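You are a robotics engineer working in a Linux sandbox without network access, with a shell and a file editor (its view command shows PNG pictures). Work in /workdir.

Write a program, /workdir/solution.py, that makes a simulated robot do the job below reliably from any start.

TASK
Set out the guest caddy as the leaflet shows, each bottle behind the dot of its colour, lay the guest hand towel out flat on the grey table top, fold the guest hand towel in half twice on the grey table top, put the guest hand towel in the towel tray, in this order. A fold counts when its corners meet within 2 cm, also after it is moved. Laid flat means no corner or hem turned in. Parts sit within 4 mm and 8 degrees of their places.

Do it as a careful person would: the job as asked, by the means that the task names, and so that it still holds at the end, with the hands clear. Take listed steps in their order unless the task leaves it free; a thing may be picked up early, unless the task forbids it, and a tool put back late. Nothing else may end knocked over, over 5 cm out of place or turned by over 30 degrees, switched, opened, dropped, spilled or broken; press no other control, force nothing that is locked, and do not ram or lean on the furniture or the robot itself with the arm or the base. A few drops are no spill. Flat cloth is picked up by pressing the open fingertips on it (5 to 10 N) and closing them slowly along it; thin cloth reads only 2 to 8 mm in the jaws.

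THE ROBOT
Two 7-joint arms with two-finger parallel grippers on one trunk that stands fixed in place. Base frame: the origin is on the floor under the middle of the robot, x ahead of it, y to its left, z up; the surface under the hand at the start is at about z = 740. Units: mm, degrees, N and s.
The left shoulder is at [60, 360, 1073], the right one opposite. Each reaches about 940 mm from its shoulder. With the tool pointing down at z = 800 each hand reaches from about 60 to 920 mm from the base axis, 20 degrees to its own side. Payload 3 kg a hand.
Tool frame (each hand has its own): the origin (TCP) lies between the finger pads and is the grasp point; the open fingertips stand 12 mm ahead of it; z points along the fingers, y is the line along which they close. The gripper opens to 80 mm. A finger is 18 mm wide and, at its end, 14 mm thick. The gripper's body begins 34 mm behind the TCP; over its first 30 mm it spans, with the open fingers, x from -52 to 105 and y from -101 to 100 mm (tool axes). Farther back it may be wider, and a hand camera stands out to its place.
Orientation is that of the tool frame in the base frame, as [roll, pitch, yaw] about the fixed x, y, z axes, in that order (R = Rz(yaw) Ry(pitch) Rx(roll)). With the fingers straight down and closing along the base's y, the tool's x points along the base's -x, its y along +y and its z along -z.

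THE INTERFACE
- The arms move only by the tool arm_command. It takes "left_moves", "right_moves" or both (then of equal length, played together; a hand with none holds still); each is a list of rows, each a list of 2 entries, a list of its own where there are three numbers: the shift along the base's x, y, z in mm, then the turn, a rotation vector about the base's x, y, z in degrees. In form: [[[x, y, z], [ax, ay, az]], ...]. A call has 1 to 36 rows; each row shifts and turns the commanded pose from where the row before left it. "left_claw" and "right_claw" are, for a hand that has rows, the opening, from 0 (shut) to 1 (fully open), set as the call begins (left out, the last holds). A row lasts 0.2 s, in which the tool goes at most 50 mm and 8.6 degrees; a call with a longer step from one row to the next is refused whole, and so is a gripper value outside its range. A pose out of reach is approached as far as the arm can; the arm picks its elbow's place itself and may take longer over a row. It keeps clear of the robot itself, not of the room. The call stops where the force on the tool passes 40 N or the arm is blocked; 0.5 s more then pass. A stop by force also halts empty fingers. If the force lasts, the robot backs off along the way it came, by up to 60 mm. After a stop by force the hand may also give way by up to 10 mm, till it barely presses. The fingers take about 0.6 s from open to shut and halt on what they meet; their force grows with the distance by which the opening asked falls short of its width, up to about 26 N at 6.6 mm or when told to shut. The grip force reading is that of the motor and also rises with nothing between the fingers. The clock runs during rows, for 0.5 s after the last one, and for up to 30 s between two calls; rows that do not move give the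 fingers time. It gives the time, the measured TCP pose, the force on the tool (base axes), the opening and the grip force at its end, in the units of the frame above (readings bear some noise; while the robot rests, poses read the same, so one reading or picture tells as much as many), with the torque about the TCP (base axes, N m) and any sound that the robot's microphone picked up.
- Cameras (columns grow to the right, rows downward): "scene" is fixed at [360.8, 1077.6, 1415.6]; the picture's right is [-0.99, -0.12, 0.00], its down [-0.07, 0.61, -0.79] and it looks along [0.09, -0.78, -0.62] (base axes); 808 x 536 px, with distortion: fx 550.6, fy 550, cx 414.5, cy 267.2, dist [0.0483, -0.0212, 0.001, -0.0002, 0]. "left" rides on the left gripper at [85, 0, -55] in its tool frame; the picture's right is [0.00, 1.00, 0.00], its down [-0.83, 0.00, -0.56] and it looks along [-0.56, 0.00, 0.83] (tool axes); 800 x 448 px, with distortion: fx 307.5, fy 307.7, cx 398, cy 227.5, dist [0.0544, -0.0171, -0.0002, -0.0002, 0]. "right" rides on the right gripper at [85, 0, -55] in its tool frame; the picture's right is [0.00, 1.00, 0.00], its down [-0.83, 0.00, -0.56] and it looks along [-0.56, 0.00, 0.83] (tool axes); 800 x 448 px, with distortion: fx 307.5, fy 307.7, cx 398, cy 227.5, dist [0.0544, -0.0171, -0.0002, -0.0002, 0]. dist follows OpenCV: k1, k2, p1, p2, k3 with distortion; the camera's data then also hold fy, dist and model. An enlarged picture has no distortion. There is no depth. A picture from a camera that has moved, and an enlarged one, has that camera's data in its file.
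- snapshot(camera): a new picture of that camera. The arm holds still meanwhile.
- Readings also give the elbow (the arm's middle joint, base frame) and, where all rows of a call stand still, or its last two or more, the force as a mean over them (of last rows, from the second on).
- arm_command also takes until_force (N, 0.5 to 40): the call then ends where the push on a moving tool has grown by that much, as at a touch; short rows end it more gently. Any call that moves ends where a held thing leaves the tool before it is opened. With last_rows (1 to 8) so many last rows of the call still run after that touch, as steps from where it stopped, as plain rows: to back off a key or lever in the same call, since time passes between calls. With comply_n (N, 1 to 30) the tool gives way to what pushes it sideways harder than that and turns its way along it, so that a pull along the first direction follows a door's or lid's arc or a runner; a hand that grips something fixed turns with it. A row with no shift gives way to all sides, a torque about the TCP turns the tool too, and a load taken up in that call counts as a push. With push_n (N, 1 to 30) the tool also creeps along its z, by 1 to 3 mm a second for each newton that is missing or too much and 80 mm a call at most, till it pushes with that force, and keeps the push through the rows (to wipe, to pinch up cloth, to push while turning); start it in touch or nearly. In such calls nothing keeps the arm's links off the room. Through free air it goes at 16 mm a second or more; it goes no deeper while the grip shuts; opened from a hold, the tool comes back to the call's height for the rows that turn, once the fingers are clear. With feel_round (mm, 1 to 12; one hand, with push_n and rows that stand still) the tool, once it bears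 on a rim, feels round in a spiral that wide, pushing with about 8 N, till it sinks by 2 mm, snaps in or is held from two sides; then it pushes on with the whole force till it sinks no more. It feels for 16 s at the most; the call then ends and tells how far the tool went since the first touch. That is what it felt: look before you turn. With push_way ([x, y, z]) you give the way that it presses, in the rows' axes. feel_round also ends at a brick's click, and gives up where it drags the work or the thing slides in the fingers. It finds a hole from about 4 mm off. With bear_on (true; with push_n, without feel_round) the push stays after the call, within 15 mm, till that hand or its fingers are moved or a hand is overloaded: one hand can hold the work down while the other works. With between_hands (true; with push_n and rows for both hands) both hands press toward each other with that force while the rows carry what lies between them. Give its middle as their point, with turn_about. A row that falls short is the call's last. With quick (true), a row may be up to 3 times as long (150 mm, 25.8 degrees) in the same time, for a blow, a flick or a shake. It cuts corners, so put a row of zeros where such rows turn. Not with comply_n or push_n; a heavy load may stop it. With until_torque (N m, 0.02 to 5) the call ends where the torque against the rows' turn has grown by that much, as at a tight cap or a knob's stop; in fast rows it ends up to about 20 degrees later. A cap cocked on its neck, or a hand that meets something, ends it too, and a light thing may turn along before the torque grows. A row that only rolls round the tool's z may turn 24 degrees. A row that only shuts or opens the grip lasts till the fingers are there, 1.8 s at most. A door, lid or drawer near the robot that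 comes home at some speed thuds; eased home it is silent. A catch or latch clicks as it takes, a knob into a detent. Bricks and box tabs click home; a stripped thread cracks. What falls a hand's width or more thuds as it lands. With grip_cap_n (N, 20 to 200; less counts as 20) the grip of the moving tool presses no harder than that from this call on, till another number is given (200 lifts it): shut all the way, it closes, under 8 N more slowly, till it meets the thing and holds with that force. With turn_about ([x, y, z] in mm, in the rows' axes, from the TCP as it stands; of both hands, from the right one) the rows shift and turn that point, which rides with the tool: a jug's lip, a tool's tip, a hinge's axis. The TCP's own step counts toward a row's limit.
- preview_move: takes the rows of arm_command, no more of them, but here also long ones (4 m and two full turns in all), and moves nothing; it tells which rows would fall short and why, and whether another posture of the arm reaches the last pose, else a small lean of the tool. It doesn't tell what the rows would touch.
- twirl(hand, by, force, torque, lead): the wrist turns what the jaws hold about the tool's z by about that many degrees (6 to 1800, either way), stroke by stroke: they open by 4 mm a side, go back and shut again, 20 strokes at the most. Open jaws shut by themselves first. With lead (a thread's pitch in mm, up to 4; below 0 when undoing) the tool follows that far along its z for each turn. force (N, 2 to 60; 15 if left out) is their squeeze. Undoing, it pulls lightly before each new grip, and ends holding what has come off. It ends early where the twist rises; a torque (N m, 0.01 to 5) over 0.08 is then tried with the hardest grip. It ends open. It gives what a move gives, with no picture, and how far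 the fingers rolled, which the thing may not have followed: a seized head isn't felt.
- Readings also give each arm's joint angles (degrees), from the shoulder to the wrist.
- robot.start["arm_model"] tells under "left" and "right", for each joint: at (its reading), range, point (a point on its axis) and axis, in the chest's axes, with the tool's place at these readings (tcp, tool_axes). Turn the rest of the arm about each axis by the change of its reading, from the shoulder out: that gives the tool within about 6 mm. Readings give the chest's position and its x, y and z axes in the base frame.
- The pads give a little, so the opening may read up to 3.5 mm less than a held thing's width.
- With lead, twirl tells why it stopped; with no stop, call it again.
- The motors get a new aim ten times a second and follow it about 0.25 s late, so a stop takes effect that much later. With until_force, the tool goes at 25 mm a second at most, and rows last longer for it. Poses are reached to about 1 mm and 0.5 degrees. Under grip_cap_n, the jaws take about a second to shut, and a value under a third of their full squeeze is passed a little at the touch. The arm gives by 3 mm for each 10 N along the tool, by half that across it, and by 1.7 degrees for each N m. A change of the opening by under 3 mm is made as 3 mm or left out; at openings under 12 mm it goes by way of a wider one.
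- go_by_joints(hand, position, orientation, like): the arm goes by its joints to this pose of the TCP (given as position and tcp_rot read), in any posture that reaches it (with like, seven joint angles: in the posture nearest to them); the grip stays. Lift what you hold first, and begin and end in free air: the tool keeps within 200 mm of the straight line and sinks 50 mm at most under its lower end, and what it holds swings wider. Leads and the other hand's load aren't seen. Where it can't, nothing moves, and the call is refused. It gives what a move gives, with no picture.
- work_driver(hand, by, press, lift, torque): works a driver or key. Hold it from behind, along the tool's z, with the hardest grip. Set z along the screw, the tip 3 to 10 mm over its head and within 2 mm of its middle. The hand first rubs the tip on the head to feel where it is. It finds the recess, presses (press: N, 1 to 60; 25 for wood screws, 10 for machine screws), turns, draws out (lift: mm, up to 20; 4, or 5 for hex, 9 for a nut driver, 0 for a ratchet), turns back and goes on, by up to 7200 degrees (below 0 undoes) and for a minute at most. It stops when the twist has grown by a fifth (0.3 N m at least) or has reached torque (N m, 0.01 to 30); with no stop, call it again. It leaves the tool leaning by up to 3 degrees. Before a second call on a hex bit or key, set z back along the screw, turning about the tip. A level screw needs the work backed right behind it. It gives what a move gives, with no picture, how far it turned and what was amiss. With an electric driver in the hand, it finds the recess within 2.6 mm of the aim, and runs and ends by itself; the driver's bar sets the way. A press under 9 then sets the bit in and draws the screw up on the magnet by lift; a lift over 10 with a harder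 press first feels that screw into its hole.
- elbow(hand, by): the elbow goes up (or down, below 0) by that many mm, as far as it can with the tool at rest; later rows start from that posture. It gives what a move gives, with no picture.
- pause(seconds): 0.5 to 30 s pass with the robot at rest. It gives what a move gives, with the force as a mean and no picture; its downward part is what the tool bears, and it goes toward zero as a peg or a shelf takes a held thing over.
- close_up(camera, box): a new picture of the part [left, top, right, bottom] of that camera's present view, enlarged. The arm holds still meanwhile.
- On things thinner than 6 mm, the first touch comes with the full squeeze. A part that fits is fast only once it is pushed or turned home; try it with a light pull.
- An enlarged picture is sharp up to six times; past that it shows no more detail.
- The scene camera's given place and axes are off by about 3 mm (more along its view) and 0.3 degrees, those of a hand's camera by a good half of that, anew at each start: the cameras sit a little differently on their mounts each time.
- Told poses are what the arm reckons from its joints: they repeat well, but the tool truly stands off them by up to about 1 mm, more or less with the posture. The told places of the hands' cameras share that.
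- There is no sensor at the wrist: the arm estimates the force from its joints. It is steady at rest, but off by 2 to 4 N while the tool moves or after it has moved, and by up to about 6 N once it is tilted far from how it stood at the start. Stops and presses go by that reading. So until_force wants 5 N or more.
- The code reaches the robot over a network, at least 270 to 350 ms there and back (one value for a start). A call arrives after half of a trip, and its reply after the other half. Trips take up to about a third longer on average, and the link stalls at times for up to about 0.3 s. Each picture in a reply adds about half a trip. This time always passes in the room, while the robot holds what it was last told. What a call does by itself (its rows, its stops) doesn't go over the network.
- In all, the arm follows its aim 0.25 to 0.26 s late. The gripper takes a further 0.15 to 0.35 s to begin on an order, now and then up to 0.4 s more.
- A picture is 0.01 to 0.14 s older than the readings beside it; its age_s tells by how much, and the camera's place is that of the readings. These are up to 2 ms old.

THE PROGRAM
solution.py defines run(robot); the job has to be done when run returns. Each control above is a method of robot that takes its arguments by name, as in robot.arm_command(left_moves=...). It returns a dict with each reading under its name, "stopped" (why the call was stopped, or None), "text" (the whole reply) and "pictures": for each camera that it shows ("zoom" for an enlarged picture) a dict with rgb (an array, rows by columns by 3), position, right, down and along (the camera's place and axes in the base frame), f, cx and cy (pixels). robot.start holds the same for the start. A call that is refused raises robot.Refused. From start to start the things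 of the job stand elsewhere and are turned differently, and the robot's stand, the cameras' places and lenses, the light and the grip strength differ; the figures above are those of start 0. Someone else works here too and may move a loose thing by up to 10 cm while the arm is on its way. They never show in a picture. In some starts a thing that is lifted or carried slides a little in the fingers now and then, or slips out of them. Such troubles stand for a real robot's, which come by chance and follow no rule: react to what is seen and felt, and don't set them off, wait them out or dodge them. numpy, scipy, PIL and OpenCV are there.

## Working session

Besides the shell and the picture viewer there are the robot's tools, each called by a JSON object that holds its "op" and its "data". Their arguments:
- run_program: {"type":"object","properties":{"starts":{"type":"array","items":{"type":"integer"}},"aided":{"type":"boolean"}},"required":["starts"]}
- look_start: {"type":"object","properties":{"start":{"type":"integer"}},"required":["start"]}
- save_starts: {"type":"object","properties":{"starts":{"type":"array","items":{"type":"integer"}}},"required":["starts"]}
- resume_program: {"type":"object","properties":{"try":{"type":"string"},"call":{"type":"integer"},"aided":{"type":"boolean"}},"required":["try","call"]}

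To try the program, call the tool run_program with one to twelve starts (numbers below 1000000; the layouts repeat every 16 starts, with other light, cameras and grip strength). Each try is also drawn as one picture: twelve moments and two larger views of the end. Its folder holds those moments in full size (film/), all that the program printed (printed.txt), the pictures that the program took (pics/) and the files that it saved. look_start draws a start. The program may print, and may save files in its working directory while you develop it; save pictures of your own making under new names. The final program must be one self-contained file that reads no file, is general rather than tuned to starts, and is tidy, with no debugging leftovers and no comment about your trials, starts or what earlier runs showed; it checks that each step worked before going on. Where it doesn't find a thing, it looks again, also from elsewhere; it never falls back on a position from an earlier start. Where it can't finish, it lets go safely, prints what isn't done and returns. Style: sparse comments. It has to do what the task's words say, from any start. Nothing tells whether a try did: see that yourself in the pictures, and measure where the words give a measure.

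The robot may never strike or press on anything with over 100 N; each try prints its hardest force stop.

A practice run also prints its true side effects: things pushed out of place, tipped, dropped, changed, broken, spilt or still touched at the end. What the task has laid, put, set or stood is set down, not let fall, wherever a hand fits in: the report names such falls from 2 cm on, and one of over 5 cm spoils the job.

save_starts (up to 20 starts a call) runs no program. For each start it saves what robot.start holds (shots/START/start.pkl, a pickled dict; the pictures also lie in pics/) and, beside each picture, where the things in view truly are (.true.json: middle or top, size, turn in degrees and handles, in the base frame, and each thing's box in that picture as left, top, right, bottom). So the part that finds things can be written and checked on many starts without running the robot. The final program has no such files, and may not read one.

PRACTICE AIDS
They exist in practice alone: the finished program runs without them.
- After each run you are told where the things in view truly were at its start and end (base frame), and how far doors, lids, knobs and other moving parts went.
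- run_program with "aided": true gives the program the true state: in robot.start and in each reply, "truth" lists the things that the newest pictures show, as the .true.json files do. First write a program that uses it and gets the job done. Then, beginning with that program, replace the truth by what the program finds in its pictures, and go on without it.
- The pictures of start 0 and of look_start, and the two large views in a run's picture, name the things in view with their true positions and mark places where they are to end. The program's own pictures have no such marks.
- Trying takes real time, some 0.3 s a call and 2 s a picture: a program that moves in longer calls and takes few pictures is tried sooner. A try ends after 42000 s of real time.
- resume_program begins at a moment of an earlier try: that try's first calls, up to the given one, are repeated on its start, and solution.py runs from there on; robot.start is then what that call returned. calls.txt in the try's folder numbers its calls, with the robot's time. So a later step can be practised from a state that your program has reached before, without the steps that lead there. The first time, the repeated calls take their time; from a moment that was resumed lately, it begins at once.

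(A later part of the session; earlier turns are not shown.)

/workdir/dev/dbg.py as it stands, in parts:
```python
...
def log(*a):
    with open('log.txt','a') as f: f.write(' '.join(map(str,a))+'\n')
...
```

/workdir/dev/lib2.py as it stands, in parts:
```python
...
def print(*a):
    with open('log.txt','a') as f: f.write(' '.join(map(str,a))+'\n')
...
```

```bash
cd /workdir; cat src/g_towel.py | sed -n 330,760p; cat src/h_main.py
```

```text
        return not self.misses or self.release(poses, pinch.gap)

    def squeeze(self, inward, pinch):
        """Closes by steps, while the hands follow so that the inner fingers stay where they are."""
        gaps = (pinch.gap, 0.72 * pinch.gap, 0.46 * pinch.gap, 0)
        for wide, narrow, sink in zip(gaps, gaps[1:], (slope_of(pinch), slope_of(pinch) / 2, 0)):
            shift = (wide - max(narrow, 3 * pinch.taken)) / 4
            self.arms.command({hand: [[(shift * vec(way, -sink)).tolist(), [0, 0, 0]]] * 2 + [STILL]
                               for hand, way in inward.items()}, narrow)
        self.arms.command({hand: [[[0, 0, 5], [0, 0, 0]]] + [STILL] * 2 for hand in inward}, 0)

    def pleat(self, poses):
        """Feels down onto the cloth and pinches it."""
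        self.arms.hold(poses, gap=60)
        low = {hand: moved(pose, z=TABLE + 2.5 - carry(frame_of(pose), fingers(60))[:, 2].min()) for hand, pose in poses.items()}
        self.arms.follow(together(low), 5, until_force=6)
        self.arms.hold(poses, 4, push_n=7)
        self.arms.hold(poses, 6, gap=0, push_n=7, grip_cap_n=20)
        return self.holds(poses) or self.release(poses)

    def holds(self, hands):
        return all(1.2 < self.arms.gap(hand) < 27 for hand in hands)

    def held(self, hands):
        return {hand: self.arms.pose(hand) for hand in hands}

    def carry(self, *steps, step=25):
        paths = together(*steps)
        self.arms.follow(paths, step)
        return not self.arms.now["stopped"] and self.arms.lag(paths) < 25 and self.holds(paths)

    def release(self, hands, gap=50, shift=(0, 0)):
        rows = [STILL] * 3 + [[[*map(float, vec(shift) / 3), 0], [0, 0, 0]]] * (3 if any(shift) else 1)
        self.arms.command(dict.fromkeys(hands, rows), max(gap, *(self.arms.gap(hand) + 8 for hand in hands)))
        poses = self.held(hands)
        self.arms.follow(together(raised(poses, 25), eased(raised(poses, 100))), 20)
        return False

    def diagonal(self, hand):
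        onward = unit(vec(LENGTH, 200))
        return trailing([hand], 0, self.near + (15, -100), onward, 440)

    def put_down(self):
        """After a slip, whatever is still held is trailed down toward the robot."""
        hands = [hand for hand in HANDS if self.holds([hand])]
        if hands and self.arms.pose(hands[0])[2] > TABLE + 70:
            hand = hands[0]
            self.bench.park(OTHER[hand])
            self.carry(*[step for step in self.diagonal(hand)[4:] if step[hand][2] < self.arms.pose(hand)[2] + 30])
        self.where = self.near + (180, 0)
        return self.release(hands[:1] or HANDS)

    def draw_taut(self, half):
        """Parts the hands till the hem between them pulls; gives half their distance."""
        self.arms.follow(together(abreast(HANDS, 190, self.near + (150, 0), 280)), 2, until_force=6)
        return max(half, np.subtract(*[tips_of(self.arms.pose(hand)) for hand in HANDS])[1] / 2 - 2)

    def lay(self, poses, doubled):
        """Lifts the pinched towel till it hangs, and trails it down onto the site.
        If the hands hold it doubled, the free end is laid where they can take it next."""
        lifted = eased(raised(poses, 50))
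        half = np.clip(norm(np.subtract(*map(tips_of, poses.values()))) / 2 - 8, 110, 122)
        if not self.carry(lifted, *swing(lifted, abreast(HANDS, half, self.near + (150, 0), 280)), step=35):
            return self.put_down()
        half, spare = self.draw_taut(half), 100 * doubled
        if half > 148:
            origin, length = self.crosswise_site(), WIDTH
            steps = trailing(HANDS, min(half, 170), origin, AHEAD, WIDTH + 25)
        else:
            origin, length = self.near, LENGTH - spare
            steps = trailing(HANDS, half, origin, AHEAD, LENGTH, spare)
            self.hint = [origin + (length - 30, WIDTH / 2 * side) for side in (1, -1)], -2
        steps = [clear_of(self.bench.blocks(), step) for step in steps]
        if not (self.carry(*swing(self.held(HANDS), steps[0]), step=35) and self.carry(*steps[1:])):
            return self.put_down()
        self.where, self.hem_end = origin + (length / 2, 0), 180.0
        return self.release(HANDS, 32, -36 * AHEAD)

    def shake_out(self, outline):
        """Lets the towel hang from one hand, and trails it down."""
        poses = self.packet and outline.is_rectangle(*SHAPES[2], self.hem_end) and self.take_corner(outline)
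        if not poses:
            poses = self.plain_grip(outline, outline.points[np.argmax(outline.points @ (1, self.sideways))])
            if not poses:
                raise GiveUp("the towel is out of reach")
            if not self.pleat(poses):
                return
        (hand, pose), self.packet = *self.held(poses).items(), False
        lifted, steps = [eased({hand: moved(pose, z=z)}) for z in (60, 300)], self.diagonal(hand)
        if not (self.carry(*lifted, *swing(lifted[1], steps[0]), step=35) and self.carry(*steps[1:])):
            return self.put_down()
        self.where = self.near + (180, 0)
        self.release(poses)

    def drag(self, outline, spot, shift):
        """Draws the cloth near the spot over the table."""
        poses = self.plain_grip(outline, spot)
        if poses and self.pleat(poses):
            lifted = raised(self.held(poses), 12)
            self.carry(lifted, eased({hand: moved(pose, shift) for hand, pose in lifted.items()}), step=15)
            self.release(poses, 70)
        return poses is not None

    def draw_in(self, outline, first, second):
        """Draws a hem that can't be pinched to where both hands have room at it."""
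        blocks, ends, shifts = self.bench.blocks(), np.array([first.at, second.at]), lattice((-160, 160), (-160, 160), step=20)
        places, body = ends + shifts[:, None], outline.points[::10] + 0.7 * shifts[:, None]
        room, clear = (np.min([block.beside(points) for block in blocks], (0, 2)) for points in (places, body))
        outside = places - places.clip((max(self.bench.edge + 50, 385), -270), (700, 270))
        cost = (norm(shifts, axis=1) + 3 * norm(outside, axis=2).sum(1) + 4 * (70 - room).clip(0) + 4 * (10 - clear).clip(0)
                + 8 * (self.bench.edge + 15 - body[..., 0].min(1)).clip(0))
        shift = shifts[np.argmin(cost + 1000 * (norm(shifts, axis=1) < 35))]
        self.hint = ends + shift, -2.5
        return self.drag(outline, ends.mean(0) + 65 * left_of(unit(second.at - first.at)), shift + 30 * unit(shift))

    def draw_aside(self):
        """Draws the towel away from the caddy, and off the parts that it covers."""
        outline, middle = self.look(), self.bench.caddy[:2, 3]
        nearest = outline.points[norm(outline.points - middle, axis=1).argmin()]
        away = unit(unit(outline.middle - nearest) + (0, 1))
        self.drag(outline, nearest + 95 * unit(outline.middle - nearest), 130 * away)

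    def spread(self, outline):
        """One round toward a flat towel: it is laid by the likeliest hem."""
        (spots, weight), self.hint = self.hint, ([], 0)

        def doubt(hem):
            return hem[0] + weight * all(any(norm(end.at - spot) < 75 for spot in spots) for end in hem[1:])

        pinch, hems = deeper(SINGLE, self.misses), sorted(outline.hems(), key=doubt)[:8]
        if outline.is_rectangle(*SHAPES[1]) and self.peels < 2:
            pinch, hems = TOP_LAYER._replace(outer=TOP_LAYER.outer + 1 + 2 * self.peels), [(0, *outline.end_corners(self.hem_end))]
            self.peels += 1
        elif self.packet or any(outline.is_rectangle(*SHAPES[1], ahead) for ahead in (0, 90)):
            hems = []
        if self.misses > 3 or self.misses and outline.points[:, 0].min() < self.bench.edge:
            hems = []
        for hem in hems:
            ends, second_best = hem[1:], doubt(hem) > doubt(hems[0]) + 0.7
            if second_best and outline.area < 0.7 and self.slides < 2:
                self.slides += 1
                if self.draw_in(outline, *hems[0][1:]):
                    return
            poses = next(filter(self.hover, self.hem_grips(*ends, pinch)), None)
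            if poses:
                self.slides, self.hint = 0, ([end.at for end in ends], 2 * self.misses - 1)
                if not self.pinch(poses, pinch):
                    return
                doubled = max(map(self.arms.gap, HANDS)) > 4.85 + 0.7 * pinch.layers
                if doubled and pinch.layers > 1:
                    return self.release(HANDS, pinch.gap)
                self.hint, self.peels = ([], 0), self.peels * doubled
                return self.lay(poses, doubled)
        self.misses = self.slides = self.peels = 0
        self.shake_out(outline)

    # ---- folding

    def take_hem(self, stroke, pinch):
        """Looks at two corners again from above them, and pinches them; gives the distance between them."""
        inward = across(stroke.starts, midway(stroke.targets) - midway(stroke.starts))
        corners = self.sight(stroke.starts, -inward, pinch.layers, 30)
        if not corners:
            return None
        poses = {hand: pinching(hand, corners[hand], facing(corners)[hand], inward, pinch, stroke.pitches[hand]) for hand in HANDS}
        if not self.pinch(poses, pinch):
            return None
        if min(map(self.arms.gap, HANDS)) < 2.4 * pinch.taken:
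            self.misses += 1
            return self.release(HANDS, pinch.gap)
        return norm(np.subtract(*corners.values()))

    def turn_over(self, strokes, pinch, length, aim):
        """Carries a hem over the towel's middle; in the first fold the whole towel is drawn along to the far end of the site.
        It aims by the corners that it sees at the targets. Gives the stroke as it was done, if it was."""
        pinch = deeper(pinch, self.misses)
        stroke = next((s for s in strokes if s.cost < math.inf and self.hover(s.picks, s.drops)), None)
        span = stroke and self.take_hem(stroke, pinch)
        self.idle = 0 if span else self.idle + 1
        if not span:
            return None
        targets = stroke.targets
        onward = across(targets, midway(targets) - midway(stroke.starts))
        flap, low = length / 2 - pinch.in_jaws, TABLE + 6 + 12 * pinch.taken

        def over(back, z):
            corners, along = aim(targets, span), facing(targets)
            poses = {hand: on_hem(hand, corners[hand] + pinch.from_side * along[hand] - back * onward, along[hand],
                                  onward, z, stroke.pitches[hand]) for hand in HANDS}
            return eased(poses, onward) if z > low + 30 else poses

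        def arc(along, up):
            return over(length / 2 - along * flap, low + up * flap)

        peel = [{hand: moved(pose, 15 * onward, 40) for hand, pose in self.held(HANDS).items()}]
        peel += [over(back, TABLE + z) for back, z in ((271, 195), (211, 234), (178, 175))] if pinch.layers == 1 else [
            arc(-0.55, 0.65), arc(-0.05, 0.92)]
        for steps, within in ((peel, 70), (None, 25)):
            if not self.carry(*(steps or (arc(0.4, 0.8), arc(0.64, 0.5), arc(0.82, 0.25)))):
                return self.put_down()
            targets = self.sight(targets, onward, pinch.layers, within) or targets
            onward = across(targets, onward)
        if not self.carry(arc(0.95, 0.06), arc(1, 0), arc(1, 0), step=15):
            return self.put_down()
        self.release(HANDS, 26 + 6 * pinch.layers, WIPE * onward)
        self.where, self.hem_end, self.peels, self.packet = midway(targets) - length / 4 * onward, 0.0, 0, pinch.layers > 1
        return stroke._replace(targets=targets)

    def gauge(self, hand, target, normals, layers):
        """Along the two normals: how far the top layer's corner, and how far the outermost, lie beyond the target."""
        view = self.eyes.look(hand)
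        top = top_corner(view, target, normals, layers)
        outer = Outline(view, layers).square_corner(target, heading(normals.sum(0)), 50)
        return None if top is None or outer is None else (normals @ (top - target), normals @ (outer - target))

    def allowance(self):
        """The more often the towel has been begun again, the less is asked of it."""
        return MEET + 1.5 * max(0, self.redone - 5)

    def good_enough(self, stage, apart):
        self.apart[stage] = apart
        good = apart < self.allowance()
        self.redone += not good
        return good

    def scatter(self, stroke, lead):
        """How far apart the corners lie that the first fold has brought together."""
        targets, along, seen = stroke.targets, facing(stroke.targets), {}
        onward = across(targets, AHEAD)
        self.arms.follow(together(eased({hand: on_hem(hand, targets[hand] + 22 * along[hand] + 55 * onward, along[hand], onward,
                                                      TABLE + 135, stroke.pitches[hand]) for hand in HANDS})), gap=80)
        for hand in HANDS:
            seen[hand] = self.gauge(hand, targets[hand], np.array([onward, -along[hand]]), 2)
            if not seen[hand]:
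                return math.inf
        staying, turning = seen[lead][0] + (1.5, 2), seen[OTHER[lead]][0] + (3, 0)
        self.set_aside = staying[1]
        return max(norm(staying), norm(turning) - 1)

    def first_fold(self, outline):
        lead = "left" if self.sideways > 0 else "right"

        def aim(targets, span):
            along, onward = facing(targets)[OTHER[lead]], across(targets, AHEAD)
            slack = max(1, norm(np.subtract(*targets.values())) - span)
            # A thin grip holds less of the hem.
            ahead = {hand: np.interp(self.arms.gap(hand), (3.1, 4.3), (7, 0)) for hand in HANDS}
            return {hand: targets[hand] + (SET_ASIDE + sense * slack / 2) * along + (ahead[hand] - short) * onward
                    for hand, sense, short in ((lead, -1, 10), (OTHER[lead], 1, 3))}

        stroke = self.turn_over(self.first_strokes(outline.quad(), self.far, self.bench.blocks()), SINGLE, LENGTH, aim)
        return 1 if stroke and self.good_enough(0, self.scatter(stroke, lead)) else 0

    def second_fold(self, outline):
        def aim(targets, span):
            # Carrying the packet will shift its upper half toward the hem end.
            return {hand: corner - (4, 3 * self.sideways) for hand, corner in respaced(targets, span - 2).items()}

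        stroke = self.turn_over(self.second_strokes(outline.quad(), self.sideways, self.bench.blocks()), DOUBLE, WIDTH, aim)
        if not stroke:
            return 1
        lowest = max(stroke.targets.values(), key=lambda corner: corner[0]) - (0, self.set_aside * self.sideways)
        return 2 if self.good_enough(1, self.square_up(self.look(4), lowest)) else 0

    # ---- the packet

    def in_tray(self, points):
        local = carry(np.linalg.inv(self.bench.tray), at_height(points, TABLE))[..., :2]
        return bool((np.abs(local) < TRAY_ROOM + 4).all())

    def floor(self, xy):
        return TRAY_FLOOR if self.in_tray(xy) else TABLE

    def ways_to_move(self, outline, middle, directions):
        """(cost, way, pinch, steps): the hem end is pinched, lifted till the packet hangs, and trailed down."""
        quad, blocks = outline.quad(self.hem_end), self.bench.blocks(hollow=True)
        along, under = unit(quad[1] - quad[0]), self.floor(outline.middle) - TABLE
        inward, hanging, end = left_of(along), FOLDED_LENGTH - PACKET.in_jaws, FOLDED_LENGTH / 2 - PACKET.in_jaws - 8
        aside = self.sideways * (norm(quad[1] - quad[0]) / 2 - 55)
        spot = quad[:2].mean(0) + aside * along
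        for hand, sense, onward in itertools.product(HANDS, (1, -1), directions):
            picks = [moved(pinching(hand, spot, sense * along, inward, PACKET, pitch), z=under) for pitch in range(-18, 19, 6)]
            cost, pick = min(((strain(hand, pose) + abs(pose[4:] @ along) + crowding(moved(pose, z=3), PACKET.gap, blocks), pose)
                              for pose in picks), key=cost_of)
            yaw = easy_yaw(hand, middle, pick[3] + heading(onward) - heading(-inward) + 4 * self.sideways)
            steps = [eased({hand: moved(pick, (back * hanging + 25) * inward, up * hanging + 35)})
                     for back, up in ((0.03, 0), (0.2, 0.5), (0.4, 1.2))]
            steps += [eased({hand: tips_at(middle + (aside - 14 * self.sideways) * left_of(onward) + (end - back * hanging) * onward,
                                           TRAY_FLOOR + 28 + up * hanging, yaw)}, onward)
                      for back, up in ((1.05, 1.25), (1.03, 0.88), (0.82, 0.65), (0.42, 0.3), (0.18, 0.08), (0, 0))]
            cost += sum(strain(hand, step[hand]) + 0.2 * norm(step[hand][4:]) for step in steps[3:]) / 3 + 0.05 * abs(yaw - pick[3])
            yield cost + norm(steps[-1][hand][4:]), onward, {hand: pick}, steps

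    def transfer(self, outline, middle, directions):
        """Moves the packet, to lie there with its hem end toward one of the directions."""
        ways = sorted(self.ways_to_move(outline, middle, directions), key=cost_of)
        onward, poses, steps = next((w[1:] for w in ways if w[0] < math.inf and self.hover(w[2], *w[3])), (None,) * 3)
        taken = poses and self.pinch(poses, PACKET)
        self.idle = 0 if taken else self.idle + 1
        if not taken:
            return False
        if not (self.carry(*steps[:4]) and self.arms.hold(poses, 3) and self.carry(*steps[4:])):
            return self.put_down()
        self.release(poses, 80)
        self.where, self.hem_end = middle, heading(onward)
        return True

    def inspect(self, outline):
        """Where the packet's top corner lies, the way from there to the outermost, and the normals of its two open sides."""
        quad = outline.quad(self.hem_end)
        corner, onward = quad[int(self.sideways > 0)], unit(quad[0] - quad[3] + quad[1] - quad[2])
        normals = np.array([onward, self.sideways * left_of(onward)])
        rated = []
        for hand, yaw, slant in itertools.product(HANDS, range(0, 360, 30), (0, 12, 24)):
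            pose = looking(vec(corner - 5 * normals.sum(0), TABLE + 20), 210, easy_yaw(hand, corner, yaw), slant)
            rated.append((strain(hand, pose) + slant + 0.1 * abs(wrap(yaw - azimuth(hand, corner))), hand, pose))
        _, hand, pose = min(rated, key=cost_of)
        self.bench.park(OTHER[hand])
        self.arms.travel(hand, pose, self.bench.headroom(), gap=80)
        seen = self.gauge(hand, corner, normals, 4)
        return seen and (corner + seen[0] @ normals, (seen[1] - seen[0]) @ normals, normals)

    def take_corner(self, outline, seen=None, lift=-1.5):
        """Pinches the packet's top corner alone; gives the hand and its pose if it holds."""
        seen = seen or self.inspect(outline)
        if not seen:
            return None
        corner, _, (onward, outward) = seen
        blocks, under, rated = self.bench.blocks(hollow=True), self.floor(corner) - TABLE, []
        pinch = TOP_CORNER._replace(outer=TOP_CORNER.outer + lift)
        for hand, sense, pitch in itertools.product(HANDS, (1, -1), range(-24, 25, 8)):
            pose = pinching(hand, corner + (sense - 1) * pinch.from_side * onward, -sense * onward, -outward, pinch, pitch)
            pose = moved(pose, z=under)
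            rated.append((strain(hand, pose) + 0.4 * abs(pitch) + crowding(moved(pose, z=2), pinch.gap, blocks, room=5), {hand: pose}))
        poses = next((poses for cost, poses in sorted(rated, key=cost_of)[:5] if cost < math.inf and self.hover(poses)), None)
        return poses if poses and self.pinch(poses, pinch) else None

    def square_up(self, outline, lowest=None):
        """How far apart the four corners lie. The lowest can't be seen."""
        seen = outline.is_rectangle(*SHAPES[2], self.hem_end) and self.inspect(outline)
        if not seen:
            return math.inf
        corner, beyond, _ = seen
        return max(norm(beyond) - 1, 0 if lowest is None else norm(corner + beyond - lowest) - 5)

    def stow(self, outline):
        self.bench.find_tray()
        tray = self.bench.tray[:2]
        if not self.transfer(self.look(4), tray[:, 3], [tray[:, 0], -tray[:, 0]]):
            return 2
        outline = self.look(4)
        if not self.in_tray(outline.points):
            return 2
        return 3 if self.good_enough(2, self.square_up(outline)) else 0

    def advance(self, folds):
        """Takes the next step with a towel that should have so many folds; gives how many it has then, 3 once it is stowed."""
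        outline = self.look(2 ** folds)
        if self.idle > 3:
            self.idle = 0
            self.choose_site()
        elif outline.is_rectangle(*SHAPES[folds], self.hem_end * (folds == 2)):
            return (self.first_fold, self.second_fold, self.stow)[folds](outline)
        self.spread(outline)
        return 0

    def put_away(self):
        """True if the corners met at each stage."""
        self.choose_site()
        folds = 0
        for _ in range(60):
            folds = self.advance(folds)
            if folds == 3:
                return max(self.apart) < MEET
        raise GiveUp("the towel doesn't come out neatly folded")


# ---------------------------------------------------------------- the job

def do_job(bench, undone):
    caddy = Caddy(bench)
    view = bench.get_bearings()
    caddy.read_dots(view)
    towel = Towel(bench)
    undone["caddy"] = caddy.set_out(view)
    for _ in range(2):
        if undone["caddy"]:
            towel.draw_aside()
            undone["caddy"] = caddy.set_out()
    undone["towel"] = [] if towel.put_away() else ["its corners meeting within 2 cm"]
    caddy.look_over()
    undone["caddy"] = caddy.set_out()


def run(robot):
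    bench = Bench(robot)
    undone = {"caddy": [part.name for part in bench.parts], "towel": ["folding it and putting it in the tray"]}
    try:
        do_job(bench, undone)
    except Exception as reason:
        print("Stopped:", reason)
    bench.clear_hands()
    print("\n".join(f"Not done, {job}: {', '.join(what)}" for job, what in undone.items() if what) or "Done.")
```

```bash
cd /workdir; grep -n "def square_up" -A42 src_039/g_towel.py; grep -n "def take_corner" -A18 src_039/g_towel.py; cat dev/w8.py; cat dev/w0.py; cat dev/mk.sh
```

```text
668:    def square_up(self, outline, lowest=None):
669-        """How far apart the four corners lie, if need be after a tug at the top one. The lowest can't be seen."""
670-        lift = 0.0
671-        for tries in range(6):
672-            seen = outline.is_rectangle(*SHAPES[2], self.hem_end) and self.inspect(outline)
673-            if not seen:
674-                return math.inf
675-            corner, beyond, _ = seen
676-            overhang = 0 if tries or lowest is None else norm(corner + beyond - lowest) + 3
677-            if overhang > self.allowance():
678-                return overhang
679-            apart = norm(beyond) - 1
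680-            if apart < min(MEET, MEET - 2 + tries) or apart > 2 * MEET or tries == 5:
681-                return apart
682-            poses = self.take_corner(outline, seen, lift)
683-            single = poses and max(map(self.arms.gap, poses)) < 7.5
684-            lift += 0 if single else 2.5 if poses else -2
685-            if single:
686-                held = self.held(poses)
687-                self.carry(*[{hand: moved(pose, share * TUG * beyond, z) for hand, pose in held.items()}
688-                             for share, z in ((0, 8), (1, 8), (1, 4))], step=4)
689-            if poses:
690-                self.release(poses, TOP_CORNER.gap + 6)
691-            outline = self.look(4)
692-
693-    def stow(self, outline):
694-        self.bench.find_tray()
695-        tray = self.bench.tray[:2]
696-        if not self.transfer(self.look(4), tray[:, 3], [tray[:, 0], -tray[:, 0]]):
697-            return 2
698-        outline = self.look(4)
699-        if not self.in_tray(outline.points):
700-            return 2
701-        return 3 if self.good_enough(2, self.square_up(outline)) else 0
702-
703-    def advance(self, folds):
704-        """Takes the next step with a towel that should have so many folds; gives how many it has then, 3 once it is stowed."""
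705-        outline = self.look(2 ** folds)
706-        if self.idle > 3:
707-            self.idle = 0
708-            self.choose_site()
709-        elif outline.is_rectangle(*SHAPES[folds], self.hem_end * (folds == 2)):
710-            return (self.first_fold, self.second_fold, self.stow)[folds](outline)
653:    def take_corner(self, outline, seen=None, lift=-1.5):
654-        """Pinches the packet's top corner alone; gives the hand and its pose if it holds."""
655-        seen = seen or self.inspect(outline)
656-        if not seen:
657-            return None
658-        corner, _, (onward, outward) = seen
659-        blocks, under, rated = self.bench.blocks(hollow=True), self.floor(corner) - TABLE, []
660-        pinch = TOP_CORNER._replace(outer=TOP_CORNER.outer + lift)
661-        for hand, sense, pitch in itertools.product(HANDS, (1, -1), range(-24, 25, 8)):
662-            pose = pinching(hand, corner + (sense - 1) * pinch.from_side * onward, -sense * onward, -outward, pinch, pitch)
663-            pose = moved(pose, z=under)
664-            rated.append((strain(hand, pose) + 0.4 * abs(pitch) + crowding(moved(pose, z=2), pinch.gap, blocks, room=5), {hand: pose}))
665-        poses = next((poses for cost, poses in sorted(rated, key=cost_of)[:5] if cost < math.inf and self.hover(poses)), None)
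666-        return poses if poses and self.pinch(poses, pinch) else None
667-
668-    def square_up(self, outline, lowest=None):
669-        """How far apart the four corners lie, if need be after a tug at the top one. The lowest can't be seen."""
670-        lift = 0.0
671-        for tries in range(6):
def state(T):
    C=tw()[T.order]; X=way(T.hem_end); N=np.array([X,T.sideways*left_of(X)])
    return [I([*(N@(c-C[0])[:2]),c[2]-740]) for c in C[1:]],spreadof(C[:,:2])
_in=Towel.inspect
def inspect(T,o):
    r=_in(T,o); tray=T.in_tray(o.middle)
    if hasattr(T,'order'): log(SPY.n,SPY.t,'INSP','tray' if tray else 'table',r and I(r[2]@r[1]),*state(T),sides(o,T.hem_end),*(['low',I(r[2]@(r[0]+r[1]-LOW[0])),I(LOW[0]-tw()[T.order[0],:2])] if r and LOW[0] is not None else [])); LOW[0]=None
    return r
Towel.inspect=inspect
_sq=Towel.square_up
LOW=[None]
def square_up(T,o,low=None):
    LOW[0]=low; r=_sq(T,o,low); log(SPY.n,SPY.t,'TRAY' if T.in_tray(o.middle) else 'ERR2',r<20,round(r,1) if r<99 else None,*state(T),'redone',T.redone); return r
Towel.square_up=square_up
_ff=Towel.first_fold
def first_fold(T,o):
    C=tw(); i=np.argsort(C[:,0]); B,A=(sorted(j,key=lambda k:-C[k,1]*T.sideways) for j in(i[:2],i[2:])); T.order=[A[0],B[0],B[1],A[1]]
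    r=_ff(T,o); C=tw()[T.order]; f=vec(1,T.sideways,1)
    log(SPY.n,SPY.t,'ERR1',r,I((C[1]-C[0])*f),I((C[2]-C[3])*f),round(T.apart[0],1)); return r
Towel.first_fold=first_fold
_lk=Towel.look
def look(T,layers=1):
    if SPY.t>LIMIT: raise GiveUp('time')
    o=_lk(T,layers); twlog(f'look a{o.area:.2f} {sides(o,T.hem_end)}'); return o
Towel.look=look
_lay=Towel.lay
def lay(T,p,d): log('   lay short' if d else '   lay sure'); return _lay(T,p,d)
Towel.lay=lay
LIMIT=950
def bt(s):
    t,c=SPY.truth.get('guest toothbrush'),SPY.truth['guest caddy']; F=upright(c['centre'],TABLE,c['yaw']+90)
    return t and f"true{(carry(np.linalg.inv(F),t['centre'])[:2]-(36.6,-98)).round()} z{t['foot_top_z'][0]} tilt{t['tilt']} yaw{I(wrap(t['yaw']-c['yaw']))} caddy{c['centre'][:2]} est{s.bench.caddy[:2,3]}"

_dj=do_job
def do_job(*a):
    try: _dj(*a); log(SPY.n,SPY.t,'DONE',a[1])
    except Exception:
        import traceback; log('CRASH',traceback.format_exc()[-500:]); raise
_run=run
@guarded
def run(robot):
    trace_towel(); trace(Caddy,'set_out',args=False); trace(Caddy,'put_in'); trace(Caddy,'look_over'); trace(Caddy,'plan',args=False); trace(Caddy,'see_brush_in_hole',lambda s,v:bt(s),False); trace(Towel,'crosswise_site')
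    trace(Caddy,'is_home',lambda s,p,v:f'{tr(p.name)} seat{s.seat(p)[:2,3]}')
    _run(robot)
import random
rnd=random.SystemRandom()
def tw():
    t=SPY.truth.get('guest hand towel'); return np.array(t['own_corners'],float) if t else np.zeros((4,3))
def twlog(tag):
    t=SPY.truth.get('guest hand towel')
    log(SPY.n,SPY.t,tag,*((np.int32(t['own_corners']).tolist(),t['lies_open'],t['top_z']) if t else ()))
def jaw(A,h): return [np.int32(carry(np.linalg.inv(A.frame(h)),x).round()).tolist() for x in tw() if norm(x-A.frame(h)[:3,3])<55 and x[2]>765]
def who(c,C):
    d=norm(C[:,:2]-c.at,axis=1); return int(d.argmin()) if d.min()<14 else '-'
def heights(A,h,inw):
    F=A.frame(h); g=A.gap(h); t=carry(F,[(0,g/2+3,12),(0,-g/2-3,12)]); t=t[np.argsort(-t[:,:2]@inw)]; return (t[:,2]-740).round(1).tolist()
def I(x): return np.int32(np.round(x)).tolist()
NOTE={}
def trace_towel():
    trace(Towel,'choose_site',lambda s:f'{s.near} {s.far} {s.sideways} edge {s.bench.edge:.0f}')
    trace(Towel,'pinch',lambda s,p,g:f'L{g.layers}/{g.taken} d{g.depth} gap{[NOTE.pop("gap"+h,None) for h in p]} {[NOTE.pop(h,None) for h in p]} pitch{[I(p[h][4:]@way(p[h][3])) for h in p]} at{[I(p[h][:2]) for h in p]}',False)
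    trace(Towel,'pleat',lambda s,p:f'{[s.arms.gap(h) for h in p]} {[I(s.arms.pose(h)) for h in p]}',False)
    for n in ('put_down','drag','shake_out','scatter','transfer','draw_aside'): trace(Towel,n,args=False)
    trace(Towel,'draw_taut')
    fq=Towel.squeeze
    def squeeze(s,inward,pinch):
        for h in inward: NOTE[h]=heights(s.arms,h,inward[h]),I(s.arms.now[h+'_contact_force'][2])
        fq(s,inward,pinch)
        for h in inward: NOTE['gap'+h]=s.arms.gap(h)
    Towel.squeeze=squeeze
    f=Towel.sight
    def sight(s,c,o,l,w):
        r=f(s,c,o,l,w); C=tw()
        if w==25 or not r: log(SPY.n,' sight',w,r and [I(r[h]-c[h]) for h in r],'jaw',[jaw(s.arms,h) for h in HANDS],[s.arms.gap(h) for h in HANDS])
        return r
    Towel.sight=sight
    g=Towel.spread
    def spread(s,o):
        log('   hems',' '.join(f'{who(a,tw())}{who(b,tw())}:{d:.1f}' for d,a,b in o.hems()[:4])); return g(s,o)
    Towel.spread=spread
    fg=Towel.gauge
    def gauge(s,hand,target,normals,layers):
        r=fg(s,hand,target,normals,layers); C=tw(); C=C[norm(C[:,:2]-target,axis=1)<70]; C=C[np.argsort(C[:,2])]
        log(SPY.n,' gauge',hand[0],layers,r and (I(r[0]),I(r[1])),'truth low..top',[I(normals@(c[:2]-target))+[int(c[2]-740)] for c in C]); return r
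    Towel.gauge=gauge
def sides(o,a=0):
    q=o.quad(a); return q is not None and I(norm(q-np.roll(q,1,0),axis=1))
def loose(b):
    b.rest=[Block(t['centre'],t['foot_top_z'][1],vec(t['size'][:2])/2,t['yaw']) for n,t in SPY.truth.items() if n in NAMES.values() and 'brush' not in n or n=='toothbrush rest']
def flat(T,rounds=6):
    for k in range(rounds+1):
        o=T.look(); twlog(f'look a{o.area:.2f} {sides(o)}')
        if o.is_rectangle(*SHAPES[0]): return o
        if k<rounds: T.spread(o)
def spreadof(C): return I(max(norm(a-b) for a in C for b in C))
def trayerr(b):
    t=SPY.truth.get('towel tray')
    return t and b.tray is not None and (I(b.tray[:2,3]-t['centre'][:2]),I(wrap(heading(b.tray[:,0])-t['yaw']-90,0,180)))
#!/bin/bash
cd /workdir; fs=""; for f in "$@"; do fs="$fs dev/$f.py"; done; cat src/*.py dev/dbg.py dev/c3.py $fs > solution.py; python -m py_compile solution.py && wc -l solution.py
```

```bash
cd /workdir; cat src/a_base.py; cat src/d_bench.py
```

```text
"""Sets out the guest caddy, then lays out, folds and puts away the guest hand towel.

A pose is [x, y, z, yaw, lean x, lean y]: the tool points down, is turned by yaw (at 0 its camera
is on the robot's side), and its fingers then lean toward (lean x, lean y) by that many degrees.
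"""
import copy
import itertools
import math
from collections import namedtuple

import cv2
import numpy as np
from scipy.optimize import minimize
from scipy.spatial import cKDTree
from scipy.spatial.transform import Rotation

TABLE = 740.0
HANDS = ("left", "right")
SIDE = {"left": 1, "right": -1}
OTHER = {"left": "right", "right": "left"}
SHOULDER = {"left": np.array([60.0, 360, 1073]), "right": np.array([60.0, -360, 1073])}
CAMERA_AT = np.array([85.0, 0, -55])
FINGERTIP = 12.0
DOWNWARD = np.diag([-1.0, 1, -1])
STILL = [[0, 0, 0], [0, 0, 0]]
norm = np.linalg.norm


class GiveUp(Exception):
    """A step can't be finished."""


# ---------------------------------------------------------------- geometry

def vec(*parts):
    return np.hstack(parts).astype(float)


def unit(v):
    return v / np.maximum(norm(v, axis=-1, keepdims=True), 1e-9)


def heading(v):
    return math.degrees(math.atan2(v[1], v[0]))


def way(angle):
    angle = np.radians(angle)
    return np.stack([np.cos(angle), np.sin(angle)], -1)


def left_of(v):
    return np.stack([-v[..., 1], v[..., 0]], -1)


def wrap(angle, middle=0.0, span=360.0):
    return (angle - middle + span / 2) % span - span / 2 + middle


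def cost_of(option):
    return option[0]


def turn(x=0.0, y=0.0, z=0.0):
    return cv2.Rodrigues(np.radians(vec(x, y, z)))[0]


def rigid(rotation, origin):
    frame = np.eye(4)
    frame[:3, :3], frame[:3, 3] = rotation, origin
    return frame


def upright(xy, z=TABLE, yaw=0.0):
    return rigid(turn(z=yaw), vec(xy[:2], z))


def stands(frame):
    return frame[2, 2] > 0.7


def roll_of(frame):
    """How far a lying thing has rolled from having its y axis up."""
    return math.degrees(math.atan2(frame[2, 0], frame[2, 1]))


def carry(frame, points):
    return np.asarray(points) @ frame[:3, :3].T + frame[:3, 3]


def at_height(xy, z):
    xy = np.asarray(xy, float)
    return np.concatenate([xy, np.full(xy.shape[:-1] + (1,), float(z))], -1)


def axes(pose):
    return turn(pose[5], -pose[4]) @ turn(z=pose[3]) @ DOWNWARD


def frame_of(pose):
    return rigid(axes(pose), pose[:3])


def azimuth(hand, xy):
    return heading(xy[:2] - SHOULDER[hand][:2])


def easy_yaw(hand, xy, yaw, span=360.0):
    """The equivalent yaw nearest to the middle of the last joint's range."""
    return wrap(yaw, azimuth(hand, xy) - 45 * SIDE[hand], span)


def pose_of(hand, frame):
    z = frame[:3, 2]
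    lean = unit(z[:2]) * math.degrees(math.atan2(norm(z[:2]), -z[2]))
    yaw = heading((turn(lean[1], -lean[0]).T @ frame[:3, :3] @ DOWNWARD)[:, 0])
    return vec(frame[:3, 3], easy_yaw(hand, frame[:3, 3], yaw), lean)


def moved(pose, xy=(0, 0), z=0.0):
    return pose + vec(xy, z, 0, 0, 0)


def tips_at(xy, z, yaw=0.0, lean=(0, 0)):
    pose = vec(xy, z, yaw, lean)
    pose[:3] -= FINGERTIP * axes(pose)[:, 2]
    return pose


def stretch(hand, pose):
    """Distance from the shoulder to the wrist."""
    z = axes(pose)[:, 2]
    d = SHOULDER[hand] - (pose[:3] - 207 * z)
    along = d @ z
    return math.hypot(along, math.sqrt(max(d @ d - along ** 2, 0)) - 88)


def strain(hand, pose):
    """0 for an easy pose, more toward the arm's limits, infinite beyond them."""
    length = stretch(hand, pose)
    twist = abs(pose[3] - azimuth(hand, pose) + 45 * SIDE[hand])
    if not 222 < length < 686 or twist > 155:
        return math.inf
    return 0.5 * max(0, 270 - length, length - 640) + 0.3 * max(0, twist - 110) + 2 * max(0, twist - 147)


# ---------------------------------------------------------------- obstacles

class Block:
    """An upright prism on the table: a rectangle, grown by a radius."""

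    def __init__(self, middle, top, half=(0, 0), yaw=0.0, radius=0.0):
        self.middle, self.top, self.half, self.radius = vec(middle[:2]), top, vec(half), radius
        self.axes = turn(z=yaw)[:2, :2]

    def beside(self, xy):
        q = np.abs((xy - self.middle) @ self.axes) - self.half
        return norm(np.maximum(q, 0), axis=-1) + np.minimum(q.max(-1), 0) - self.radius

    def distance(self, points, far=40.0):
        points = points[points[:, 2] < self.top + far]
        if not len(points):
            return far
        side, above = self.beside(points[:, :2]), points[:, 2] - self.top
        outside = np.hypot(np.maximum(side, 0), np.maximum(above, 0))
        return (outside + np.minimum(np.maximum(side, above), 0)).min()


class Heap(Block):
    """Discs round these spots."""

    def __init__(self, spots, top, radius):
        super().__init__((0, 0), top, radius=radius)
        self.spots = cKDTree(spots)

    def beside(self, xy):
        return self.spots.query(xy)[0] - self.radius


def lattice(*spans, step=14.0):
    lines = [np.linspace(a, b, math.ceil(abs(b - a) / step) + 1) for a, b in spans]
    return np.stack(np.meshgrid(*lines, indexing="ij"), -1).reshape(-1, len(spans))


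PALM = np.vstack([
    lattice((-20, 20), (-101, 101), (-34, -34)),
    lattice((-24, 24), (-101, 101), (-60, -60), step=24),
    lattice((-32, 32), (-101, 101), (-95, -95), step=32),
    lattice((-52, -28), (-35, 35), (-85, -45), step=24),
    lattice((45, 106), (-21, 21), (-80, -40), step=21),
    *[at_height(r * way(np.arange(0, 360, 30)), z) for r, z in ((50, -105), (55, -150), (62, -200), (62, -250))],
])


def fingers(gap):
    one = np.vstack([lattice((-9, 9), (gap / 2, gap / 2 + thick), (z, z), step=9)
                     for z, thick in ((12, 14), (-5, 15), (-18, 21), (-30, 26))])
    return np.vstack([one, one * (1, -1, 1)])


def crowding(pose, gap, blocks, gripped=(), room=12.0):
    """0 where the hand has room, more as it nears things, infinite where it would touch."""
    frame = frame_of(pose)
    palm, tips = carry(frame, PALM), carry(frame, fingers(gap))
    if palm[:, 2].min() < TABLE + 4 or tips[:, 2].min() < TABLE + 0.5:
        return math.inf
    whole = np.vstack([palm, tips])
    gaps = np.array([b.distance(whole) for b in blocks] + [b.distance(palm) + 6 for b in gripped] + [room])
    return math.inf if gaps.min() < 0.5 else float(np.sum(np.maximum(room - gaps, 0) ** 2) * 40 / room ** 2)


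# ---------------------------------------------------------------- arms

class Arms:
    def __init__(self, robot):
        self.robot, self.now = robot, robot.start

    def frame(self, hand):
        rotation = Rotation.from_euler("xyz", self.now[hand + "_tcp_rot"], degrees=True)
        return rigid(rotation.as_matrix(), self.now[hand + "_position"])

    def pose(self, hand):
        return pose_of(hand, self.frame(hand))

    def gap(self, hand):
        return self.now[hand + "_finger_gap"]

    def rows(self, paths, step, swing):
        """Rows that take each hand through its list of poses, all hands in time."""
        paths = {hand: [self.pose(hand), *path] for hand, path in paths.items()}
        rows = {hand: [] for hand in paths}
        for legs in zip(*[zip(path, path[1:]) for path in paths.values()]):
            count = max(math.ceil(max(norm((b - a)[:3]) / step, (abs(b[3] - a[3]) + norm((b - a)[4:])) / swing, 1))
                        for a, b in legs)
            for hand, (a, b) in zip(paths, legs):
                poses = np.linspace(a, b, count + 1)
                for p, q in zip(poses, poses[1:]):
                    spin = Rotation.from_matrix(axes(q) @ axes(p).T).as_rotvec(degrees=True)
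                    rows[hand].append([(q - p)[:3].tolist(), spin.tolist()])
        return rows

    def command(self, rows, gap=None, **options):
        for hand, moves in rows.items():
            options[hand + "_moves"] = moves
            if gap is not None:
                options[hand + "_claw"] = min(gap, 80) / 80
        self.now = self.robot.arm_command(**options)
        return not self.now["stopped"]

    def hold(self, hands, rows=1, gap=None, **options):
        return self.command({hand: [STILL] * rows for hand in hands}, gap, **options)

    def follow(self, paths, step=48.0, gap=None, **options):
        """True if the hands went all the way."""
        rows = self.rows(paths, step, 8.4)
        for i in range(0, max(map(len, rows.values())), 36):
            if not self.command({hand: moves[i:i + 36] for hand, moves in rows.items()}, gap, **options):
                return False
        if self.lag(paths) > 2.5 and not options:
            self.hold(paths)
        return self.lag(paths) < 8

    def lag(self, paths):
        return max(norm((self.pose(hand) - path[-1])[:3]) for hand, path in paths.items())

    def move(self, hand, *poses, **options):
        return self.follow({hand: poses}, **options)

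    def settle(self, hand, pose):
        for _ in range(3):
            error = self.pose(hand) - pose
            if norm(error[:3]) < 0.4 and norm(error[3:]) < 0.4:
                break
            self.move(hand, pose, pose)

    def route(self, hand, start, goal, height):
        """Up, round the shoulder at no less than that height, and down."""
        first, last = start.copy(), goal.copy()
        first[2], last[2] = max(start[2], height), max(goal[2], height)
        shoulder = SHOULDER[hand][:2]
        path = []
        for share in np.linspace(0, 1, math.ceil(norm((last - first)[:2]) / 140) + 1)[1:]:
            pose = first + share * (last - first)
            radius = np.interp(share, (0, 1), [norm(p[:2] - shoulder) for p in (first, last)])
            angle = np.interp(share, (0, 1), [azimuth(hand, p) for p in (first, last)])
            pose[:2] = shoulder + radius * way(angle)
            path.append(pose)
        return [first] * bool(first[2] > start[2] + 1) + path + [goal] * bool(last[2] > goal[2] or not path)

    def travel(self, hand, goal, height=890.0, **options):
        if self.move(hand, *self.route(hand, self.pose(hand), goal, height), **options):
            return True
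        return not self.now["stopped"] and min(self.pose(hand)[2], goal[2]) >= height and self.by_joints(hand, goal)

    def by_joints(self, hand, goal, **options):
        turns = Rotation.from_matrix(axes(goal)).as_euler("xyz", degrees=True)
        try:
            self.now = self.robot.go_by_joints(hand=hand, position=goal[:3].tolist(), orientation=turns.tolist(), **options)
        except self.robot.Refused:
            return False
        return self.lag({hand: [goal]}) < 8

    def routes(self, goals, height):
        paths = {hand: self.route(hand, self.pose(hand), goal, height) for hand, goal in goals.items()}
        return {hand: path + path[-1:] * (max(map(len, paths.values())) - len(path)) for hand, path in paths.items()}

    def can_follow(self, paths):
        rows = self.rows(paths, 400, 60)
        try:
            reply = self.robot.preview_move(**{hand + "_moves": moves for hand, moves in rows.items()})
        except self.robot.Refused:
            return False
        return "every row is in reach" in reply["text"]


# ---------------------------------------------------------------- the table

PARKED = {hand: vec(330, 680 * SIDE[hand], 1080, 10 * SIDE[hand], 0, 0) for hand in HANDS}
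UPRIGHT_ARM = [-50, -10, 0, 135, 0, 55, -40]


def yaws(limit, step):
    return [turn(z=angle) for angle in range(-limit, limit + 1, step)]


class Bench:
    """What is known of the table and of the things on it."""

    def __init__(self, robot):
        self.arms = Arms(robot)
        self.eyes = Eyes(self.arms)
        self.parts = make_parts()
        self.caddy = self.leaflet = self.tray = self.edge = None
        self.rest = []
        self.cloth = np.zeros((0, 2))

    def headroom(self):
        """The height at which an empty hand passes over all parts."""
        return max([TABLE + 92] + [part.block(part.frame).top for part in self.parts if part.frame is not None]) + 60

    def park(self, hand):
        pose = self.arms.pose(hand)
        if norm((pose - PARKED[hand])[:3]) > 30:
            aside = eased({hand: moved(pose, (0, 150 * SIDE[hand]))})[hand]
            if norm((pose - self.arms.pose(OTHER[hand]))[:2]) < 240 and not crowding(aside, 80, self.blocks()):
                self.arms.move(hand, aside)
            if self.arms.travel(hand, PARKED[hand], 980, gap=80) and abs(self.arms.now[hand + "_joint angles"][2]) > 18:
                self.arms.by_joints(hand, PARKED[hand], like=UPRIGHT_ARM)

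    def clear_hands(self):
        """Sets down whatever is still held, and takes both hands away."""
        arms = self.arms
        for hand in HANDS:
            if 1.2 < arms.gap(hand) < 75 and arms.now[hand + "_grip_force"] > 8:
                pose = arms.pose(hand)
                arms.move(hand, moved(pose, z=TABLE + 22 - pose[2]), step=10, until_force=7)
                arms.hold([hand], 3, gap=arms.gap(hand) + 20)
        for hand in HANDS:
            self.park(hand)

    def look_at(self, xy, distance=450, hand=None):
        hand = hand or HANDS[int(xy[1] < 60)]
        poses = [looking(vec(xy, TABLE), distance, yaw, slant)
                 for slant in (4, 16, 30, -8, -20) for yaw in (0, azimuth(hand, xy))]
        self.park(OTHER[hand])
        self.arms.travel(hand, min(poses, key=lambda pose: strain(hand, pose)), 980, gap=80)
        return self.eyes.look(hand)

    def bodies(self, but=None):
        return [body for part in self.parts if part is not but and part.frame is not None for body in part.bodies()]

    def spot_caddy(self, view, hidden=()):
        view, best = view.without(self.bodies() + list(hidden)), (0, 0, None)
        if self.caddy is not None:
            frame, score = fit(CADDY, self.caddy, [view], on_table(7, 2.5))
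            best = score, 1, frame
        if best[0] < 0.46:
            spots = lattice((250, 850), (-900, 300), step=8)
            found = search(CADDY, [view], spots, TABLE, yaws(40, 5), on_table(10, 4), least=0.15)
            best = max([best] + [f for f in found if f[0] > max(0.4, best[0] + 0.1)], key=cost_of)
        if best[0] < 0.33:
            return False
        for part in self.parts:
            if part.home:
                part.frame = best[2] @ np.linalg.inv(self.caddy) @ part.frame
        self.caddy = best[2]
        return True

    def spot_leaflet(self, views):
        spots = self.caddy[:2, 3] + lattice((80, 260), (-240, 240), step=7)
        found = search(LEAFLET, views, spots, TABLE, yaws(16, 2), on_table(10, 2), least=0.15)
        if found and found[0][0] > 0.3:
            self.leaflet = found[0][2]

    def spot_edge(self, view):
        y = view.eye[1]
        found = search(TABLE_EDGE, [view], lattice((120, self.caddy[0, 3] - 70), (y, y), step=4), TABLE, [np.eye(3)],
                       [slide((1, 0, 0), 6), pivot((0, 0, 1), 2)], least=0.55, tries=2)
        for score, colour, frame in found[:1]:
            floor = carry(frame, level((-25, -25), (-200, 200), 0, 100))
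            if score > 0.4 and colour > 0.55 and view.eye[0] > frame[0, 3] - 70 and view.covers(floor):
                self.edge = frame[0, 3]
        return self.edge is not None

    def spot_tray(self, views):
        if self.tray is not None:
            frame, score = fit(TRAY, self.tray, views, on_table(7, 3))
            if score > 0.36 and sum(TRAY.matches(view, frame) for view in views) > 0.35:
                self.tray = frame
                return True
        spots = lattice((250, 850), (-150, 900), step=14)
        for score, _, frame in search(TRAY, views, spots, TABLE, yaws(90, 10), on_table(14, 6), 0.5, tries=5)[:1]:
            if score > 0.25 and (self.tray is None or max(TRAY.edges(view, frame)[3] for view in views) > 0.9):
                self.tray = frame
                return True
        return False

    def find_tray(self):
        places = [] if self.tray is None else [self.tray[:2, 3]] * 2
        for place in places[:1] + [vec(560, y) for y in (400, 650, 150)] + places[1:]:
            if self.spot_tray([self.look_at(place, 480)]) and norm(self.tray[:2, 3] - place) < 200:
                return
        raise GiveUp("the towel tray isn't found")

    def spot_cloth(self, view):
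        mask = cv2.morphologyEx(np.uint8(view.mask("purple")) & view.open, cv2.MORPH_OPEN, np.ones((15, 15)))
        points = view.onto(np.argwhere(mask[::4, ::4])[:, ::-1] * 4, TABLE + 12) if mask.any() else np.zeros((0, 2))
        self.cloth = np.unique((points / 20).round(), axis=0) * 20

    def get_bearings(self):
        views = itertools.chain(self.eyes.first.values(), (self.look_at(vec(520, y)) for y in (-300, -600, 0, 300)))
        if not any(self.spot_caddy(view) for view in views):
            raise GiveUp("the caddy isn't found")
        views = (self.look_at(self.caddy[:2, 3] - (back, -150)) for back in (220, 320, 420))
        if not any(self.spot_edge(view) for view in itertools.chain(self.eyes.first.values(), views)):
            raise GiveUp("the table's edge isn't found")
        views = [*self.eyes.first.values(), self.look_at(self.caddy[:2, 3] - (100, 0))]
        self.spot_caddy(views[-1])
        self.spot_leaflet(views)
        self.spot_tray([self.eyes.first["left"], self.eyes.look("left")])
        return views[-1]

    def fixtures(self, hollow):
        """Blocks for the things that are to stay where they are; of a hollow tray, for its walls."""
        yaw = heading(self.caddy[:, 0])
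        blocks = [Block(carry(self.caddy, (x, y, 0)), TABLE + top, half, yaw) for x, y, top, half in (
            (0, 0, CADDY_FLOOR, (67, 125)), (32, 0, CADDY_PLATE, (35, 125)), (*DISH_SEAT, 14, (30, 47)))]
        front = self.caddy @ upright((95, 0), 0) if self.leaflet is None else self.leaflet
        blocks += [Block(carry(front, (97 + 12 * k, 0, 0)), TABLE + min(265, 24 * (k + 1) / LEAFLET_LEAN),
                         (97 - 12 * k, 340 if self.leaflet is None else 210), heading(front[:, 0])) for k in range(6)]
        if self.tray is not None:
            pieces = ([(141 * side, 0, (0, 106), 3) for side in (1, -1)] + [(0, 106 * side, (141, 0), 3) for side in (1, -1)]
                      if hollow else [(0, 0, (131, 96), 14)])
            blocks += [Block(carry(self.tray, (x, y, 0)), TABLE + 35, half, heading(self.tray[:, 0]), radius)
                       for x, y, half, radius in pieces]
        return blocks + self.rest

    def blocks(self, but=None, hollow=False):
        return self.fixtures(hollow) + [p.block(p.frame) for p in self.parts if p is not but and p.frame is not None]
```

```bash
cd /workdir; cat > /tmp/hs.py <<'E'
import glob,re,collections
import numpy as np
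rows=[]
for f in sorted(glob.glob('runs/0[34]*_start*/log.txt')):
    L=open(f).read().split('\n')
    ev=[]
    for l in L:
        m=re.match(r'(\d+) ([\d.]+) look a([\d.]+) .*\] (True|False) ',l)
        if m: ev.append(['look',float(m[2]),float(m[3]),m[4]=='True'])
        elif l.startswith('   hems'):
            d=re.findall(r'(\S\S):([\d.-]+)',l); ev.append(['hems',d[0] if d else None])
        elif l.startswith('   lay'): ev.append(['lay',l.split()[1]])
        elif 'shake_out' in l: ev.append(['shake'])
        elif 'ERR1' in l: ev.append(['fold'])
    for i,e in enumerate(ev):
        if e[0]=='hems' and i+1<len(ev) and ev[i+1][0] in('lay','shake') and e[1]:
            t0=[x for x in ev[:i] if x[0]=='look'][-1]
            rest=[x for x in ev[i:]]
            tt=None
            last=None
            for x in rest:
                if x[0]=='look': last=x
                if x[0]=='fold': tt=last[1]-t0[1] if last else None; break
            rows.append((ev[i+1][0],float(e[1][1]),t0[2],tt,e[1][0],f))
for kind in('lay','shake'):
    for a,b in((-9,1),(1,2),(2,3),(3,4),(4,5),(5,6),(6,8),(8,99)):
        r=[x for x in rows if x[0]==kind and a<=x[1]<b]
        t=[x[3] for x in r if x[3] is not None]
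        print(kind,a,b,len(r),len(t),np.round(np.mean(t)) if t else None, np.round(np.median(t)) if t else None,'area',np.round(np.mean([x[2] for x in r]),2) if r else None)
E
python /tmp/hs.py; grep -n "lay\|look\|hems\|pinch\|put_down\|taut\|CRASH" runs/031_start138/log.txt | tail -22 | cut -c1-260
```

```text
53:   hems --:4.0 02:6.0 32:6.0 --:6.1
54:288 577.8 pinch -> True  L2/1 d48 gap[7.5, 5.4] [([8.6, 8.2], 0), ([9.1, 8.7], 2)] pitch[0, 0] at[[592, -123], [604, 134]] 
55:293 595.8 look a0.50 [189, 316, 204, 305] [[645, -155, 743], [666, 131, 743], [658, 157, 749], [661, -125, 744]] 0.5 763.0
56:   hems --:3.2 --:5.6 32:6.0 --:6.1
57:302 616.2 pinch -> True  L2/1 d48 gap[6.6, 15.0] [([10.3, 8.1], 1), ([10.4, 8.4], 3)] pitch[0, 0] at[[628, -127], [639, 131]] 
58:307 629.3 look a0.49 [185, 319, 196, 304] [[683, -157, 743], [712, 128, 743], [698, 153, 748], [694, -129, 749]] 0.5 766.0
59:   hems --:3.3 --:5.3 --:6.5 --:6.9
63:324 685.8 look a0.37 False [[713, -49, 744], [511, -139, 754], [517, -134, 757], [595, -58, 743]] 0.37 790.0
64:   hems -0:4.4 -0:6.4 -0:6.5 --:7.0
66:333 707.8 pinch -> True  L1/1 d34 gap[5.4, 4.5] [([9.6, 6.9], 8), ([4.4, 2.1], 5)] pitch[24, -6] at[[471, -133], [687, -46]] 
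67:   lay sure
69:335 714.7 draw_taut 110.00 -> 118.02   
70:346 745.1 look a0.49 False [[427, 142, 743], [401, -91, 749], [392, -83, 743], [647, -148, 743]] 0.48 792.0
71:   hems 3-:6.3 0-:6.4 -3:6.5 -0:6.6
73:355 765.9 pinch -> True  L1/1 d34 gap[4.8, 5.4] [([4.4, 2.2], 4), ([5.1, 3.0], 4)] pitch[0, 12] at[[631, -131], [572, 85]] 
74:   lay sure
76:357 772.1 draw_taut 110.00 -> 118.91   
77:CRASH put_away() else ["its corners meeting within 2 cm"]
82:    outline = self.look(2 ** folds)
83:  File "solution.py", line 2360, in look
84:    o=_lk(T,layers); twlog(f'look a{o.area:.2f} {sides(o,T.hem_end)}'); return o
85:  File "solution.py", line 1650, in lookTraceback (most recent call last):
  File "/tmp/hs.py", line 17, in <module>
    t0=[x for x in ev[:i] if x[0]=='look'][-1]
       ~~~~~~~~~~~~~~~~~~~~~~~~~~~~~~~~~~~^^^^
IndexError: list index out of range
```

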